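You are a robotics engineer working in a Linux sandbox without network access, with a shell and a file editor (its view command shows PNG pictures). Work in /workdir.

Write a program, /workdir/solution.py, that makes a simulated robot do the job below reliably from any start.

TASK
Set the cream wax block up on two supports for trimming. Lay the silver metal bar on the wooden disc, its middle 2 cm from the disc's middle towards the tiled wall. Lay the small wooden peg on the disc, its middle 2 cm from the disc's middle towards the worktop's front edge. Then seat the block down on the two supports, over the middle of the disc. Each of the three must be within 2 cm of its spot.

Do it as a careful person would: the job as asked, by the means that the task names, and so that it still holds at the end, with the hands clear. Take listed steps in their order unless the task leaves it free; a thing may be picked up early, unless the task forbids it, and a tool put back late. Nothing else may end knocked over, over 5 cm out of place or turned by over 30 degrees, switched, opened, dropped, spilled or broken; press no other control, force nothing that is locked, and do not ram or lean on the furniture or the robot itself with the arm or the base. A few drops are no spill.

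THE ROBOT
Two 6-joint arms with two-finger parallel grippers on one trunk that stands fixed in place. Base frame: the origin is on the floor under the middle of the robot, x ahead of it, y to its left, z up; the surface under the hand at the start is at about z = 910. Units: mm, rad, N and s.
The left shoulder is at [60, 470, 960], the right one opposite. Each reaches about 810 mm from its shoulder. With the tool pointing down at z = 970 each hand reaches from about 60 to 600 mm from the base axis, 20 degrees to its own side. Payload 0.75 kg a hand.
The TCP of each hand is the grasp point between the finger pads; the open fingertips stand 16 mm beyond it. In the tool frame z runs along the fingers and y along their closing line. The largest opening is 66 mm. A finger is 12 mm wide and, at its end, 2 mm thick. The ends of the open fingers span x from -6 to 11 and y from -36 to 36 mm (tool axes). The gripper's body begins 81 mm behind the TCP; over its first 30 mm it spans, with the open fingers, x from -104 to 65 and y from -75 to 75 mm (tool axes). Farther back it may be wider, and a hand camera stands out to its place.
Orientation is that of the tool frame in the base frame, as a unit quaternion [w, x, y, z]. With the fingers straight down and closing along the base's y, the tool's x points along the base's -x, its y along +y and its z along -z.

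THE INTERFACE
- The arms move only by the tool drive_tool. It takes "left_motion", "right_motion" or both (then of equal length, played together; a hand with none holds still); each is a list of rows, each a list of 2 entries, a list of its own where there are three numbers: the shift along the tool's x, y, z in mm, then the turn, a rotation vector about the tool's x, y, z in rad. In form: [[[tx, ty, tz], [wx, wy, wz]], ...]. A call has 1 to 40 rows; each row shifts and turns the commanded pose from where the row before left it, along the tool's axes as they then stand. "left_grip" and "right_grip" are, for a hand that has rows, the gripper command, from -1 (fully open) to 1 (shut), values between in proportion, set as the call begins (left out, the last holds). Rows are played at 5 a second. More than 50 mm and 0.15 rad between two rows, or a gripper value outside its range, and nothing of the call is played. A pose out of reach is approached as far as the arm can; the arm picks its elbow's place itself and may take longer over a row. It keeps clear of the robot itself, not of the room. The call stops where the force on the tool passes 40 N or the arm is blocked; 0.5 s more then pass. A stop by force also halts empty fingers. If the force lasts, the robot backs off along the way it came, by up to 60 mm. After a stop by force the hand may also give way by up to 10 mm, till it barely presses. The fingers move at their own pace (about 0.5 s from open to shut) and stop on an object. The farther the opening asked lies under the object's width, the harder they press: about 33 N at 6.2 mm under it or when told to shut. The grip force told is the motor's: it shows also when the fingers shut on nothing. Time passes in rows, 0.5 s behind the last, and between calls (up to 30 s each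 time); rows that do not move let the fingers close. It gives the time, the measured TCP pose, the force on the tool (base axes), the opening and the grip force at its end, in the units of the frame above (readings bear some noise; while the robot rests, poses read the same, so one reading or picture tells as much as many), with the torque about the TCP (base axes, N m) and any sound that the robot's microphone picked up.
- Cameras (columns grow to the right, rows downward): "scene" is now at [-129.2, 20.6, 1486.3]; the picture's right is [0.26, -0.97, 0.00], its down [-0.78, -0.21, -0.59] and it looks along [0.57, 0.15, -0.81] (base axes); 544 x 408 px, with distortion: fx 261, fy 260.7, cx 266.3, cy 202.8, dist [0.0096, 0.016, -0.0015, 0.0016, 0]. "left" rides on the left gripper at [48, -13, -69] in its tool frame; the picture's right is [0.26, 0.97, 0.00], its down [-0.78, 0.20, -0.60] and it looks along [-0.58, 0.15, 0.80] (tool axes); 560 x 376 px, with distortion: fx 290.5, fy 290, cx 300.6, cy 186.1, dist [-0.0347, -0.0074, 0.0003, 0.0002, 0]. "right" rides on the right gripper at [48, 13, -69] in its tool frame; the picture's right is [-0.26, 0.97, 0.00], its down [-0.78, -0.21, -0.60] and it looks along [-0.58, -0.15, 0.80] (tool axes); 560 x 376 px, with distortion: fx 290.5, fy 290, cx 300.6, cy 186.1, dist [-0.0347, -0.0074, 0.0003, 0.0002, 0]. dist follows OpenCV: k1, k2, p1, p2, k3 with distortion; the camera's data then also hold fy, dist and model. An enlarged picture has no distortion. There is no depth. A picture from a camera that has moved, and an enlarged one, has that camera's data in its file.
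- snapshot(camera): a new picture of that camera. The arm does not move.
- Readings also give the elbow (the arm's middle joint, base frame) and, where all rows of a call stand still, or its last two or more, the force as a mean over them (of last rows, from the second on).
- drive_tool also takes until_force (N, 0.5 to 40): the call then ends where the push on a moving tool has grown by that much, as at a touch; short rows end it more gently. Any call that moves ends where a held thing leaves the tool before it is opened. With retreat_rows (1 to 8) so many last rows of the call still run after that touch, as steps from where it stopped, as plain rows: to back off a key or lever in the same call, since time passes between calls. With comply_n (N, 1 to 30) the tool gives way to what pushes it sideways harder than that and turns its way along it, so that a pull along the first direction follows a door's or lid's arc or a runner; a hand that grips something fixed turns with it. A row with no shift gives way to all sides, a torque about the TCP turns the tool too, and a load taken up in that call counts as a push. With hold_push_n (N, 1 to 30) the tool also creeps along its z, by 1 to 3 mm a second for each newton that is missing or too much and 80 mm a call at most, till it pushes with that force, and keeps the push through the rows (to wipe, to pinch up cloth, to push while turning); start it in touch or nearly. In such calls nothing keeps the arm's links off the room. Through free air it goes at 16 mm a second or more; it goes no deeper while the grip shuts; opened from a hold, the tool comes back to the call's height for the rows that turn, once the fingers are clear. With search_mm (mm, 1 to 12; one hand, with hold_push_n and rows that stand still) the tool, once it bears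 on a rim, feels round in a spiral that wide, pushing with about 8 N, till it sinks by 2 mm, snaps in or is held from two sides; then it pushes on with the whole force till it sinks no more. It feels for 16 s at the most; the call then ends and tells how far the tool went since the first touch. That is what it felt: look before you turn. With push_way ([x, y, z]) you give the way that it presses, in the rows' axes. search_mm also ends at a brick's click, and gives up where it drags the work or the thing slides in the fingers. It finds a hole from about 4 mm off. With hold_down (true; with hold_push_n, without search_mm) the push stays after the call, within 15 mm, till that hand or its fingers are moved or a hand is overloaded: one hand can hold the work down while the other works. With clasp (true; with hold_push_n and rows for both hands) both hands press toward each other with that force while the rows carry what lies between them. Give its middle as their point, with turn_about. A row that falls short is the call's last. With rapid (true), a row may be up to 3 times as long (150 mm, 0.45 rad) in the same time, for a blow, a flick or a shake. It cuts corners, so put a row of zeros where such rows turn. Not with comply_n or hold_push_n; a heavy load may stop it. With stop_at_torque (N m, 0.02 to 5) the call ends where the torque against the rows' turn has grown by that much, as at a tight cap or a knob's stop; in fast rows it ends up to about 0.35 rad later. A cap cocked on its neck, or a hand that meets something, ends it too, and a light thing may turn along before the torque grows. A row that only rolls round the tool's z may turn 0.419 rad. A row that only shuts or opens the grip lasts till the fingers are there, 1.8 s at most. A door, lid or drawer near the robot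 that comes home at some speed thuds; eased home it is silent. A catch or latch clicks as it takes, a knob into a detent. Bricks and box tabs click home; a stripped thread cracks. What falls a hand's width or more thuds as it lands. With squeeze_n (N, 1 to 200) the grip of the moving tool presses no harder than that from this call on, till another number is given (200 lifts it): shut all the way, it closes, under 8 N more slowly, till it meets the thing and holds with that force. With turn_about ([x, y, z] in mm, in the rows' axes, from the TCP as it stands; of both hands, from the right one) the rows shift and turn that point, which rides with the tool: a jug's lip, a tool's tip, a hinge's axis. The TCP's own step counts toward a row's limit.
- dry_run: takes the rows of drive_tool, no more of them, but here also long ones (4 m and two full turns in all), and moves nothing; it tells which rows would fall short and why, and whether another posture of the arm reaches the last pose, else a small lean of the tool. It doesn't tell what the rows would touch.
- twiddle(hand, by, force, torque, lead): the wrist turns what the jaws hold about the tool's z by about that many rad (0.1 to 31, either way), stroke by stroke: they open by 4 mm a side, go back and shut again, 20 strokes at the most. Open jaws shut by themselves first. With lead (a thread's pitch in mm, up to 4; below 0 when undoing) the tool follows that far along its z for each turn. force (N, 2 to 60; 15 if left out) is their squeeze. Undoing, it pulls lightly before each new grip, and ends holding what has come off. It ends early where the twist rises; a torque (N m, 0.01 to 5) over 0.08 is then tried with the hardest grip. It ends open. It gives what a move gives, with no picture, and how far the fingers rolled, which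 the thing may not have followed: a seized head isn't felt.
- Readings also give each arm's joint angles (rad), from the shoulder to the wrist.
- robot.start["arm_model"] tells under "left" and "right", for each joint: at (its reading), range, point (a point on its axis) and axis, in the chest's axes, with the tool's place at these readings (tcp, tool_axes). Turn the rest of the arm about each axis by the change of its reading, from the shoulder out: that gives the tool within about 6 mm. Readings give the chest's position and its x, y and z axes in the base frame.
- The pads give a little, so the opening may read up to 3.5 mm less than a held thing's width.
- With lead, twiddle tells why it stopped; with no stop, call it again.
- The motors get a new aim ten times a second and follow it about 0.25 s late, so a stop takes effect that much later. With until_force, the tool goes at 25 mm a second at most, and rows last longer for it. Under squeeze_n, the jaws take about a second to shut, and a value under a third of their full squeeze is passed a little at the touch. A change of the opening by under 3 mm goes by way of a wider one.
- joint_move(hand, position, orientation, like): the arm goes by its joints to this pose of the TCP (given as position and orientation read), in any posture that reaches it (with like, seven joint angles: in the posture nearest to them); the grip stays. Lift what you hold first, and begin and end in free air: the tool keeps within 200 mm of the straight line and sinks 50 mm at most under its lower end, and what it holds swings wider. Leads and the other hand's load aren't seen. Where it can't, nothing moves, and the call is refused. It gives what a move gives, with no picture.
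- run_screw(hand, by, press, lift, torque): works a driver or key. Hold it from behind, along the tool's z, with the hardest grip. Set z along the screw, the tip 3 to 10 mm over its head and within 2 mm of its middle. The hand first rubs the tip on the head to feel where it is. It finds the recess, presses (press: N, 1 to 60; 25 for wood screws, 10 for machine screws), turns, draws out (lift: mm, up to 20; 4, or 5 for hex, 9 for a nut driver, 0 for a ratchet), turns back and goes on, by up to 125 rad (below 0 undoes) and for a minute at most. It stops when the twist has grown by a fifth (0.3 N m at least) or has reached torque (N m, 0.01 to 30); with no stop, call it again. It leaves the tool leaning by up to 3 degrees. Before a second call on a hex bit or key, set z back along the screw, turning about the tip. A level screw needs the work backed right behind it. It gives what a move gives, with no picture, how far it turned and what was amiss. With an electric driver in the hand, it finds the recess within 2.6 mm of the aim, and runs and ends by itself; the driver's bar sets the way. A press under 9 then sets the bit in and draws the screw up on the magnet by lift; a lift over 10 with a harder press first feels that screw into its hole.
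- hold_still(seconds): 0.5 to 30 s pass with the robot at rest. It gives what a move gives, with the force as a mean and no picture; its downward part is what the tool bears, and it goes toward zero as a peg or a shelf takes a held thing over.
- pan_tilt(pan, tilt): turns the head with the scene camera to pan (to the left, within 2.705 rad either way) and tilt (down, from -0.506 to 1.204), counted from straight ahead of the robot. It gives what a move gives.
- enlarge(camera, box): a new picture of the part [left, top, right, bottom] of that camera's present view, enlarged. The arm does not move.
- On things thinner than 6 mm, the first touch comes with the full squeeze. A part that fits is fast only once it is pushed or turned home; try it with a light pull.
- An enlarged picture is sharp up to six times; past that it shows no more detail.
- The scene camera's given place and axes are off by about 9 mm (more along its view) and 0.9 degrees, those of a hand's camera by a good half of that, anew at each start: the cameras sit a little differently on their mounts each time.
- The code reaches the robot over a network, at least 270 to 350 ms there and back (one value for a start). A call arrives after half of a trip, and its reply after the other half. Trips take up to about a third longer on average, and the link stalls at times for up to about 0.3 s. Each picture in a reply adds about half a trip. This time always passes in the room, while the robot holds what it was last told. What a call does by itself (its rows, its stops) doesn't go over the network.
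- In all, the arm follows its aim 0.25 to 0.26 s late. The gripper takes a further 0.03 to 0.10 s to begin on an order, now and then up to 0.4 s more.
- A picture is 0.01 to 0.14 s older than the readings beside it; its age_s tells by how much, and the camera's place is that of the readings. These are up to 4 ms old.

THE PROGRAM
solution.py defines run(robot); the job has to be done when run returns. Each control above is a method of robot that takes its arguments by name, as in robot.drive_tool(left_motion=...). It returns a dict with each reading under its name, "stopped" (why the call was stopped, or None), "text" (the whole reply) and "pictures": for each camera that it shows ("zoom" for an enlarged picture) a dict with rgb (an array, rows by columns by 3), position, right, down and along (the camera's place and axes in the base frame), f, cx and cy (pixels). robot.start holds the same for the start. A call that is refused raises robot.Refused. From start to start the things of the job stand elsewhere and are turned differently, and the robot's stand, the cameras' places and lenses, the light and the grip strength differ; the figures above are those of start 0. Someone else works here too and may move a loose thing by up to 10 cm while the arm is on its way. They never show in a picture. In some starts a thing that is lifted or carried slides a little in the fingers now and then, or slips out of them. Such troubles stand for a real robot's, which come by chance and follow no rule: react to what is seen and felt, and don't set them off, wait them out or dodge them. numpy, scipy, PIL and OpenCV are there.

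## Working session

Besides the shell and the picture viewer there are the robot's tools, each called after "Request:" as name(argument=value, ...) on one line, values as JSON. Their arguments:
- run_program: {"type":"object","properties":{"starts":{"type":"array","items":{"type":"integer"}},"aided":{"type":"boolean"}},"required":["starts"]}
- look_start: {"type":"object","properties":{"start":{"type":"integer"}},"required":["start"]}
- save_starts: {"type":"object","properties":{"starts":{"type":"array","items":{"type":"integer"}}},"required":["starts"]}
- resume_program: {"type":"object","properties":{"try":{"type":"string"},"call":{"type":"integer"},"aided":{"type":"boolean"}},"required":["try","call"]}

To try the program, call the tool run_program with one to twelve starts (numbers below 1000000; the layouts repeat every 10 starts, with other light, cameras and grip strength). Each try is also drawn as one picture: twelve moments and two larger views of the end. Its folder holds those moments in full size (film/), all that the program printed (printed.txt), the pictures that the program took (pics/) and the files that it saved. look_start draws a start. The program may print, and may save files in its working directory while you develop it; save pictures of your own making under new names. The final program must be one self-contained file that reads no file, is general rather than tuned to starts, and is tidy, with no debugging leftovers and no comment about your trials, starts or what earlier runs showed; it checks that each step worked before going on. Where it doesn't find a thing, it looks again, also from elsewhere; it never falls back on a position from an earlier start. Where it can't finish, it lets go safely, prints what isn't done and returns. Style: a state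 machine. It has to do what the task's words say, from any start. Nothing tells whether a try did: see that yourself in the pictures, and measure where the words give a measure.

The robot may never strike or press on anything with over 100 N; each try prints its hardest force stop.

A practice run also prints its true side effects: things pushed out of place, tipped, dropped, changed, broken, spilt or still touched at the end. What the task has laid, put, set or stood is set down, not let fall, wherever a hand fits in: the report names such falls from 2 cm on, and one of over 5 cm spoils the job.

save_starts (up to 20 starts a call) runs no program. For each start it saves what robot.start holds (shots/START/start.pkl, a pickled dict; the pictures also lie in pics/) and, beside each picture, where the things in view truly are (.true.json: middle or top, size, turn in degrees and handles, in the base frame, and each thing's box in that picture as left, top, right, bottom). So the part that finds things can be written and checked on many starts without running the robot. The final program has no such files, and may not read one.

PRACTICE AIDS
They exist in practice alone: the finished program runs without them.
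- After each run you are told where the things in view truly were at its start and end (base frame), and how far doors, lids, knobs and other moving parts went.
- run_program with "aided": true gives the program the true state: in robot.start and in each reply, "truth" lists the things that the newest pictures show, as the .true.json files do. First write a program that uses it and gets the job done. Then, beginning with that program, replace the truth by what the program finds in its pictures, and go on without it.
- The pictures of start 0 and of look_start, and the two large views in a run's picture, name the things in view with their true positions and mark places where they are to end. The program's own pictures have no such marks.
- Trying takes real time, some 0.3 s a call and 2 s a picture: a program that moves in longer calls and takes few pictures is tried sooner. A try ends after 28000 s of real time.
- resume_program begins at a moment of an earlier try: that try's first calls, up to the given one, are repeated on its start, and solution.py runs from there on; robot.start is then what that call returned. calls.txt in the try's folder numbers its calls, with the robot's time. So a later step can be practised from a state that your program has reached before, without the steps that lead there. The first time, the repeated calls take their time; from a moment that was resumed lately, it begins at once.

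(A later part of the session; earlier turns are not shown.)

```bash
cd /workdir/runs/003_start0; ls . pics; grep -v -E '^(left_|right_|chest|head|time_s)' printed.txt | cut -c1-400 | head -70
```

```text
.:
calls.txt
film
film.png
log.pkl
pics
printed.txt
solution.py

pics:
000_left.json
000_left.png
000_right.json
000_right.png
000_scene.json
000_scene.png
005_scene.json
005_scene.png
006_zoom.json
006_zoom.png
008_left.json
008_left.png
011_left.json
011_left.png
014_zoom.json
014_zoom.png
018_left.json
018_left.png
020_left.json
020_left.png
025_right.json
025_right.png
028_right.json
028_right.png
{'name': 'wick centring bar', 'centre': [338.0, -49.0, 916.0], 'size': [110.0, 22.0, 12.0], 'yaw': 90.0, 'tilt': 0, 'foot_top_z': [910.0, 922.0]}
['Refused', 'start']
drive_tool real 2.5 t 1.6 None []
  err [ 3.  -2.  -1.4] [0.34 0.8  0.  ] [11.8, -4.9, 11.0]
left joints allow a turn about the tool's z of: [3.316, -2.793]
drive_tool real 5.0 t 5.1 None []
  err [ 2.3  1.3 -2.5] [ 0.34  0.34 -0.11] [10.3, 3.7, 7.9]
pan_tilt real 2.6 t 6.6 None []
snapshot real 1.5 t None None ['scene']
taken
enlarge real 1.8 t None None ['zoom']
3.03 times; it has an f, cx and cy of its own {'position': array([-117.8,    9. , 1498.8]), 'right': array([ 0.1 , -0.99,  0.  ]), 'down': array([-0.71, -0.07, -0.7 ]), 'along': array([ 0.69,  0.07, -0.72]), 'f': 789.7, 'cx': 261.3, 'cy': 190.1, 'age_s': 0.046, 'rgb': (410, 544, 3)}
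drive_tool real 3.8 t 10.5 None []
  err [-3.5  1.2  6.4] [-0.34 -0.34 -0.46] [-22.5, 10.6, -12.9]
snapshot real 1.9 t None None ['left']
drive_tool real 2.1 t 12.5 None []
  err [ 1.2 -2.8  6. ] [-0.34 -1.03  0.11] [3.6, -1.9, 6.5]
snapshot real 2.4 t None None ['left']
drive_tool real 1.6 t 14.3 None []
[518.1, 286.4, 998.6]
drive_tool real 1.4 t 15.4 None []
[518.1, 286.5, 998.2]
enlarge real 1.7 t None None ['zoom']
drive_tool real 2.3 t 17.5 None []
  err [ 0.8  1.3 -5.6] [0.11 0.46 0.34] [-24.9, 9.6, -12.1]
drive_tool real 5.0 t 21.2 None []
  err [ 3.8 -0.6 -7.6] [1.38 0.57 0.16] [13.5, -13.8, 6.5]
snapshot real 2.2 t None None ['left']
drive_tool real 2.0 t 23.2 None []
  err [ 0.1 -0.9  6.8] [-0.4 -0.4 -0.4] [7.3, -7.5, 5.0]
snapshot real 1.4 t None None ['left']
drive_tool real 2.0 t 25.3 None []
  err [ -1.8   0.3 -13. ] [ 0.81  0.65 -0.16] [1.1, 0.0, -8.9]
joint_move real 2.5 t 27.2 None []
drive_tool real 5.6 t 31.0 None []
  err [-1.3 -2.1  2.7] [-0.08 -0.57 -0.16] [-13.6, -21.2, -12.5]
snapshot real 1.7 t None None ['right']
drive_tool real 2.8 t 33.3 None []
  err [  0.2   2.4 -14.6] [-1.62  0.65  0.16] [12.7, 19.0, 2.8]
snapshot real 2.1 t None None ['right']
dry_run real 1.0 t None None []
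{'stopped': None, 'text': "right hand would fall short: row 1 (row 1: the arm would meet the robot's body; short by 42.0 mm and 0.0 rad; no clear posture reaches the last pose from here; it does with the tool turned by [0.192, 0.192, 0.0] rad about the base axes)", 'right hand would fall short': "row 1 (row 1: the arm would meet the robot's body; short by 42.0 mm and 0.0 rad; no clear posture reac
```

```bash
cd /workdir; cat > dev/mont.py <<'E'
import sys,cv2,numpy as np,os
def mont(ims,cols,out,size=None):
    H=max(i.shape[0] for i in ims);W=max(i.shape[1] for i in ims)
    if size: W,H=size
    L=[]
    for i in ims:
        if size:
            s=min(W/i.shape[1],H/i.shape[0]); i=cv2.resize(i,(int(i.shape[1]*s),int(i.shape[0]*s)),interpolation=cv2.INTER_AREA if s<1 else cv2.INTER_CUBIC)
        c=np.zeros((H,W,3),np.uint8);c[:i.shape[0],:i.shape[1]]=i;L.append(c)
    while len(L)%cols:L.append(np.zeros((H,W,3),np.uint8))
    cv2.imwrite(out,np.vstack([np.hstack(L[i:i+cols]) for i in range(0,len(L),cols)]))
if __name__=='__main__':
    ims=[]
    for f in sys.argv[2:]:
        i=cv2.imread(f);cv2.putText(i,os.path.basename(f)[:-4],(4,16),0,.5,(0,0,255),1);ims.append(i)
    mont(ims,int(sys.argv[1]),'/workdir/pics/m.png')
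E
cd runs/003_start0/pics; python3 /workdir/dev/mont.py 3 005_scene.png 006_zoom.png 014_zoom.png 008_left.png 011_left.png 018_left.png 020_left.png 025_right.png 028_right.png
```

```text
(no output)
```

View /workdir/pics/m.png

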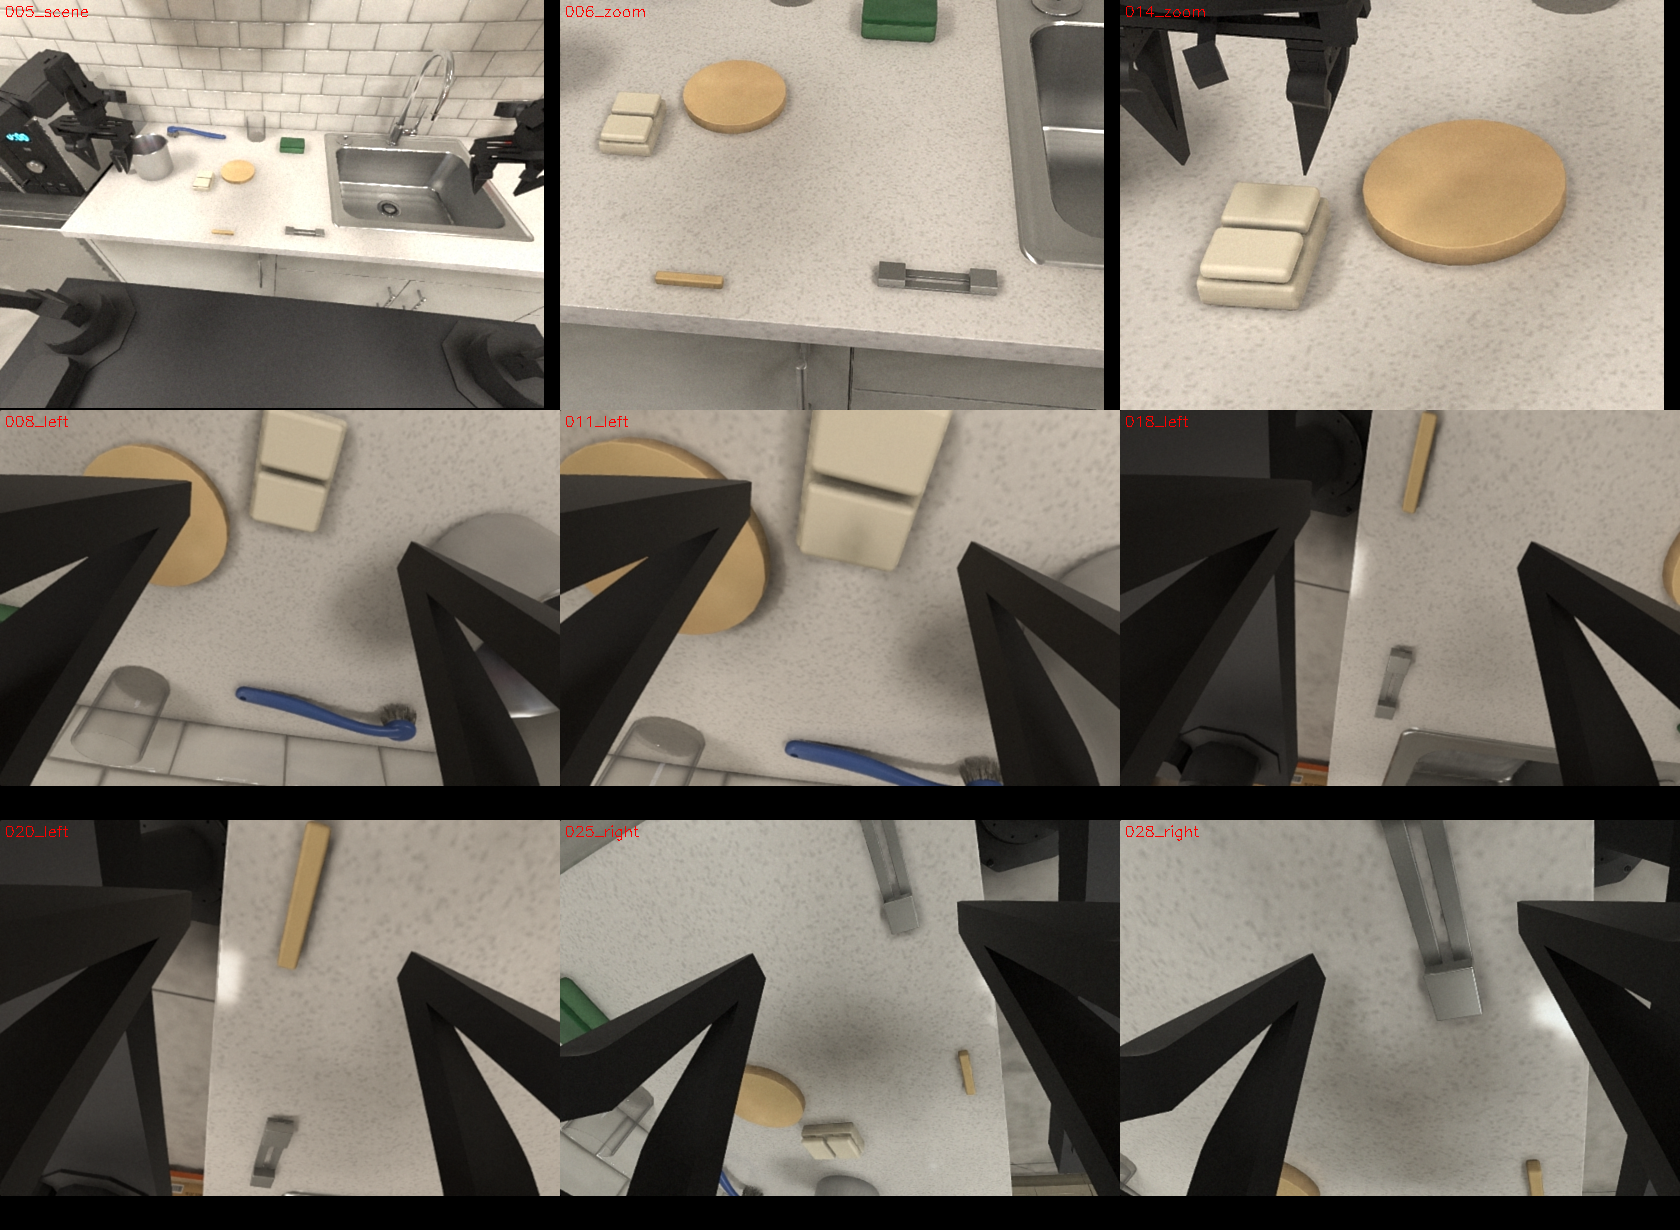

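```bash
cd /workdir; cat > dev/t1.py <<'E'
import pickle,numpy as np,cv2,sys
sys.path.insert(0,'dev')
from mont import mont
log=pickle.load(open('runs/003_start0/log.pkl','rb'))
pics=[(n,k,list(r['pictures'].values())[0]) for n,k,r in log if r.get('pictures')]
def proj(p,X):
    R=np.array([p['right'],p['down'],p['along']]);c=(X-p['position'])@R.T
    x=c[...,0]/c[...,2];y=c[...,1]/c[...,2]
    k1,k2,p1,p2,k3=p.get('dist',np.zeros(5));r=x*x+y*y;g=1+k1*r+k2*r*r
    u=(x*g+2*p1*x*y+p2*(r+2*x*x))*p['f']+p['cx'];v=(y*g+p1*(r+2*y*y)+2*p2*x*y)*p.get('fy',p['f'])+p['cy']
    bad=(c[...,2]<1)|(r>3);u[bad]=-99
    return u.astype('f4'),v.astype('f4')
xs,ys=np.mgrid[700:250:-1,400:-150:-1]
X=np.stack([xs,ys,np.full(xs.shape,910)],-1).astype(float)
out=[]
for n,k,p in pics[1:]:
    u,v=proj(p,X);g=np.log(cv2.cvtColor(p['rgb'],cv2.COLOR_RGB2GRAY).astype('f4')+5)
    o=cv2.remap(g,u,v,cv2.INTER_LINEAR)
    h=cv2.GaussianBlur(o,(0,0),1)-cv2.GaussianBlur(o,(0,0),4)
    out.append(cv2.cvtColor(np.clip(128+h*2000,0,255).astype('u1'),cv2.COLOR_GRAY2BGR))
mont([out[i] for i in (0,1,2,3,4,7)],3,'pics/m.png')
E
python3 dev/t1.py
```

```text
(no output)
```

View /workdir/pics/m.png

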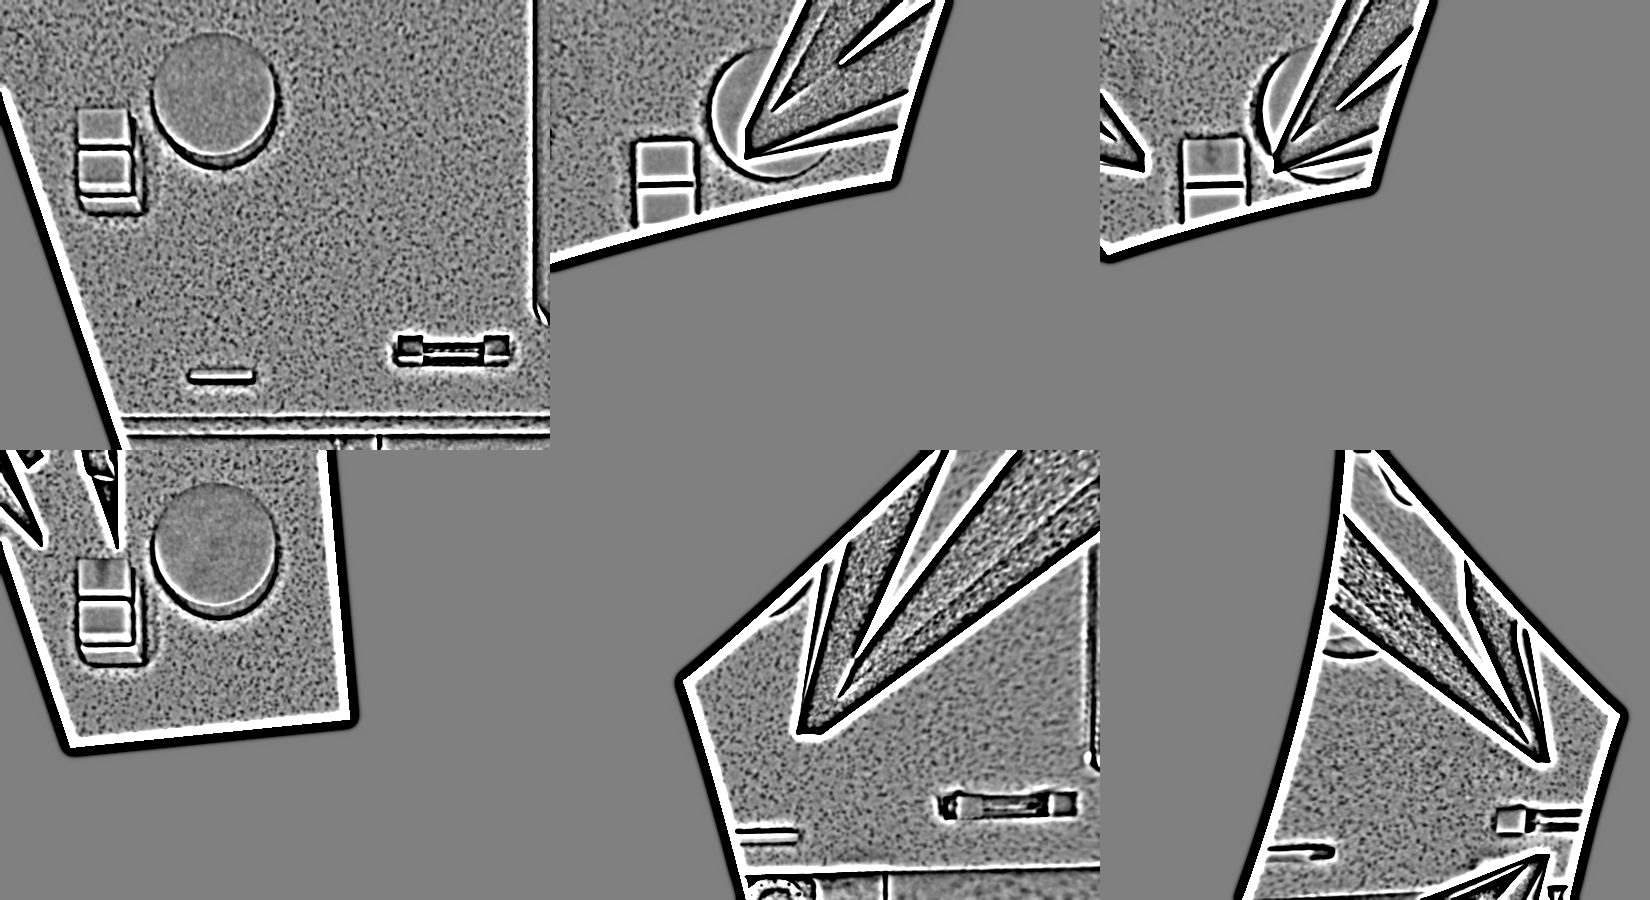

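```bash
cd /workdir; cat > dev/base.py <<'E'
import numpy as np, pickle, time
from scipy.spatial.transform import Rotation as Ro
np.set_printoptions(precision=2,suppress=True,linewidth=150)
def q2R(q): return Ro.from_quat([q[1],q[2],q[3],q[0]]).as_matrix()
def R2q(R):
    q=Ro.from_matrix(R).as_quat(); return [float(q[3]),float(q[0]),float(q[1]),float(q[2])]
DOWN=np.diag([-1.,1,-1])
def att(yaw,lean=0,roll=0): return Ro.from_euler('ZXY',[yaw,roll,-lean],degrees=True).as_matrix()@DOWN
def proj(p,X):
    R=np.array([p['right'],p['down'],p['along']]);c=(np.array(X,float)-p['position'])@R.T
    return np.array([c[0]/c[2]*p['f']+p['cx'],c[1]/c[2]*p['f']+p['cy']])
class B:
    def __init__(s,robot):
        s.robot=robot;s.r=robot.start;s.log=[('start',{},robot.start)]
        s.cmd={h:s.pose(h) for h in('left','right')}
    def call(s,name,tag=None,**k):
        r=getattr(s.robot,name)(**k)
        if 'left_position' in r: s.r=r
        s.log.append((name,dict(k,tag=tag,last={a:b for a,b in s.r.items() if a not in('pictures','truth','text')}),r))
        return r
    def pose(s,h): return np.array(s.r[h+'_position']),q2R(s.r[h+'_orientation'])
    def go(s,h,p,R,step=30,**k):
        p=np.array(p,float)
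        p0,R0=s.cmd[h]
        w=Ro.from_matrix(R0.T@R).as_rotvec()
        n=int(max(1,np.ceil(np.linalg.norm(p-p0)/step),np.ceil(np.linalg.norm(w)/.12)))
        rows=[];Rc=R0
        for i in range(n):
            rows.append([(Rc.T@(p-p0)/n).tolist(),(w/n).tolist()]);Rc=Rc@Ro.from_rotvec(w/n).as_matrix()
        r=s.call('drive_tool',**{h+'_motion':rows},**k)
        s.cmd[h]=(p,R)
        p1,R1=s.pose(h)
        D=np.linalg.norm(p-199.8*R[:,2]-[60,470 if h=='left' else -470,960])
        print(h,p,'D %.0f'%D,'err',p1-p,np.degrees(Ro.from_matrix(R1@R.T).as_rotvec()),r[h+'_contact_force'],r[h+'_width'],r['stopped'])
        return r
    def zoom(s,p,X,f,tag=None):
        u,v=proj(p,X);k=p['f']/f
        return s.call('enlarge',tag=tag,camera='scene',box=[int(u-272*k),int(v-204*k),int(u+272*k),int(v+204*k)])
E
cp dev/base.py solution.py; cat >> solution.py <<'E'
def run(robot):
    b=B(robot)
    for h,s in(('left',1),('right',-1)):
        p,R=b.cmd[h]
        b.go(h,[270,p[1]*.7+s*.3*450,max(p[2],1100)],DOWN)
        b.go(h,[270,s*470,1120],DOWN)
    b.call('pan_tilt',pan=0.0,tilt=0.8)
    r=b.call('snapshot',tag='wide',camera='scene');p=r['pictures']['scene']
    T={t['name'].split()[-1]:np.array(t['centre']) for t in r['truth']}
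    for x in (380,640):
        for y in (-270,50,370): b.zoom(p,[x,y,910],950 if x<500 else 1100,'tile')
    for n in('bar','peg','block','lid'): b.zoom(p,T[n],p['f']*6,n)
    for h,s in(('left',1),('right',-1)):
        sh=np.array([60,470*s,0])
        for n in('bar','peg','block','lid'):
            d=(T[n]-sh)[:2];L=np.linalg.norm(d)
            if L>680:continue
            yaw=np.degrees(np.arctan2(d[1],d[0]))
            for lean in range(0,50,3):
                R=att(yaw,lean)
                if np.linalg.norm(T[n]+[0,0,45]-199.8*R[:,2]-[60,470*s,960])<590:break
            g=T[n]+[0,0,45]
            hi=g-R[:,2]*70-np.r_[d/L*30,0]+[0,0,20]
            print(n,yaw,lean)
            b.go(h,hi,R);b.call('snapshot',tag=n+'_hi',camera=h)
            b.go(h,g,R);b.call('snapshot',tag=n+'_lo',camera=h)
            b.go(h,hi,R)
        b.go(h,[270,s*470,1120],DOWN)
        for g in (0,1,-1):
            b.go(h,[270,s*470,1120],DOWN,**{h+'_grip':g})
            if g>=0:b.call('snapshot',tag='grip',camera=h)
    pickle.dump(b.log,open('log.pkl','wb'))
E
```

```text
(no output)
```

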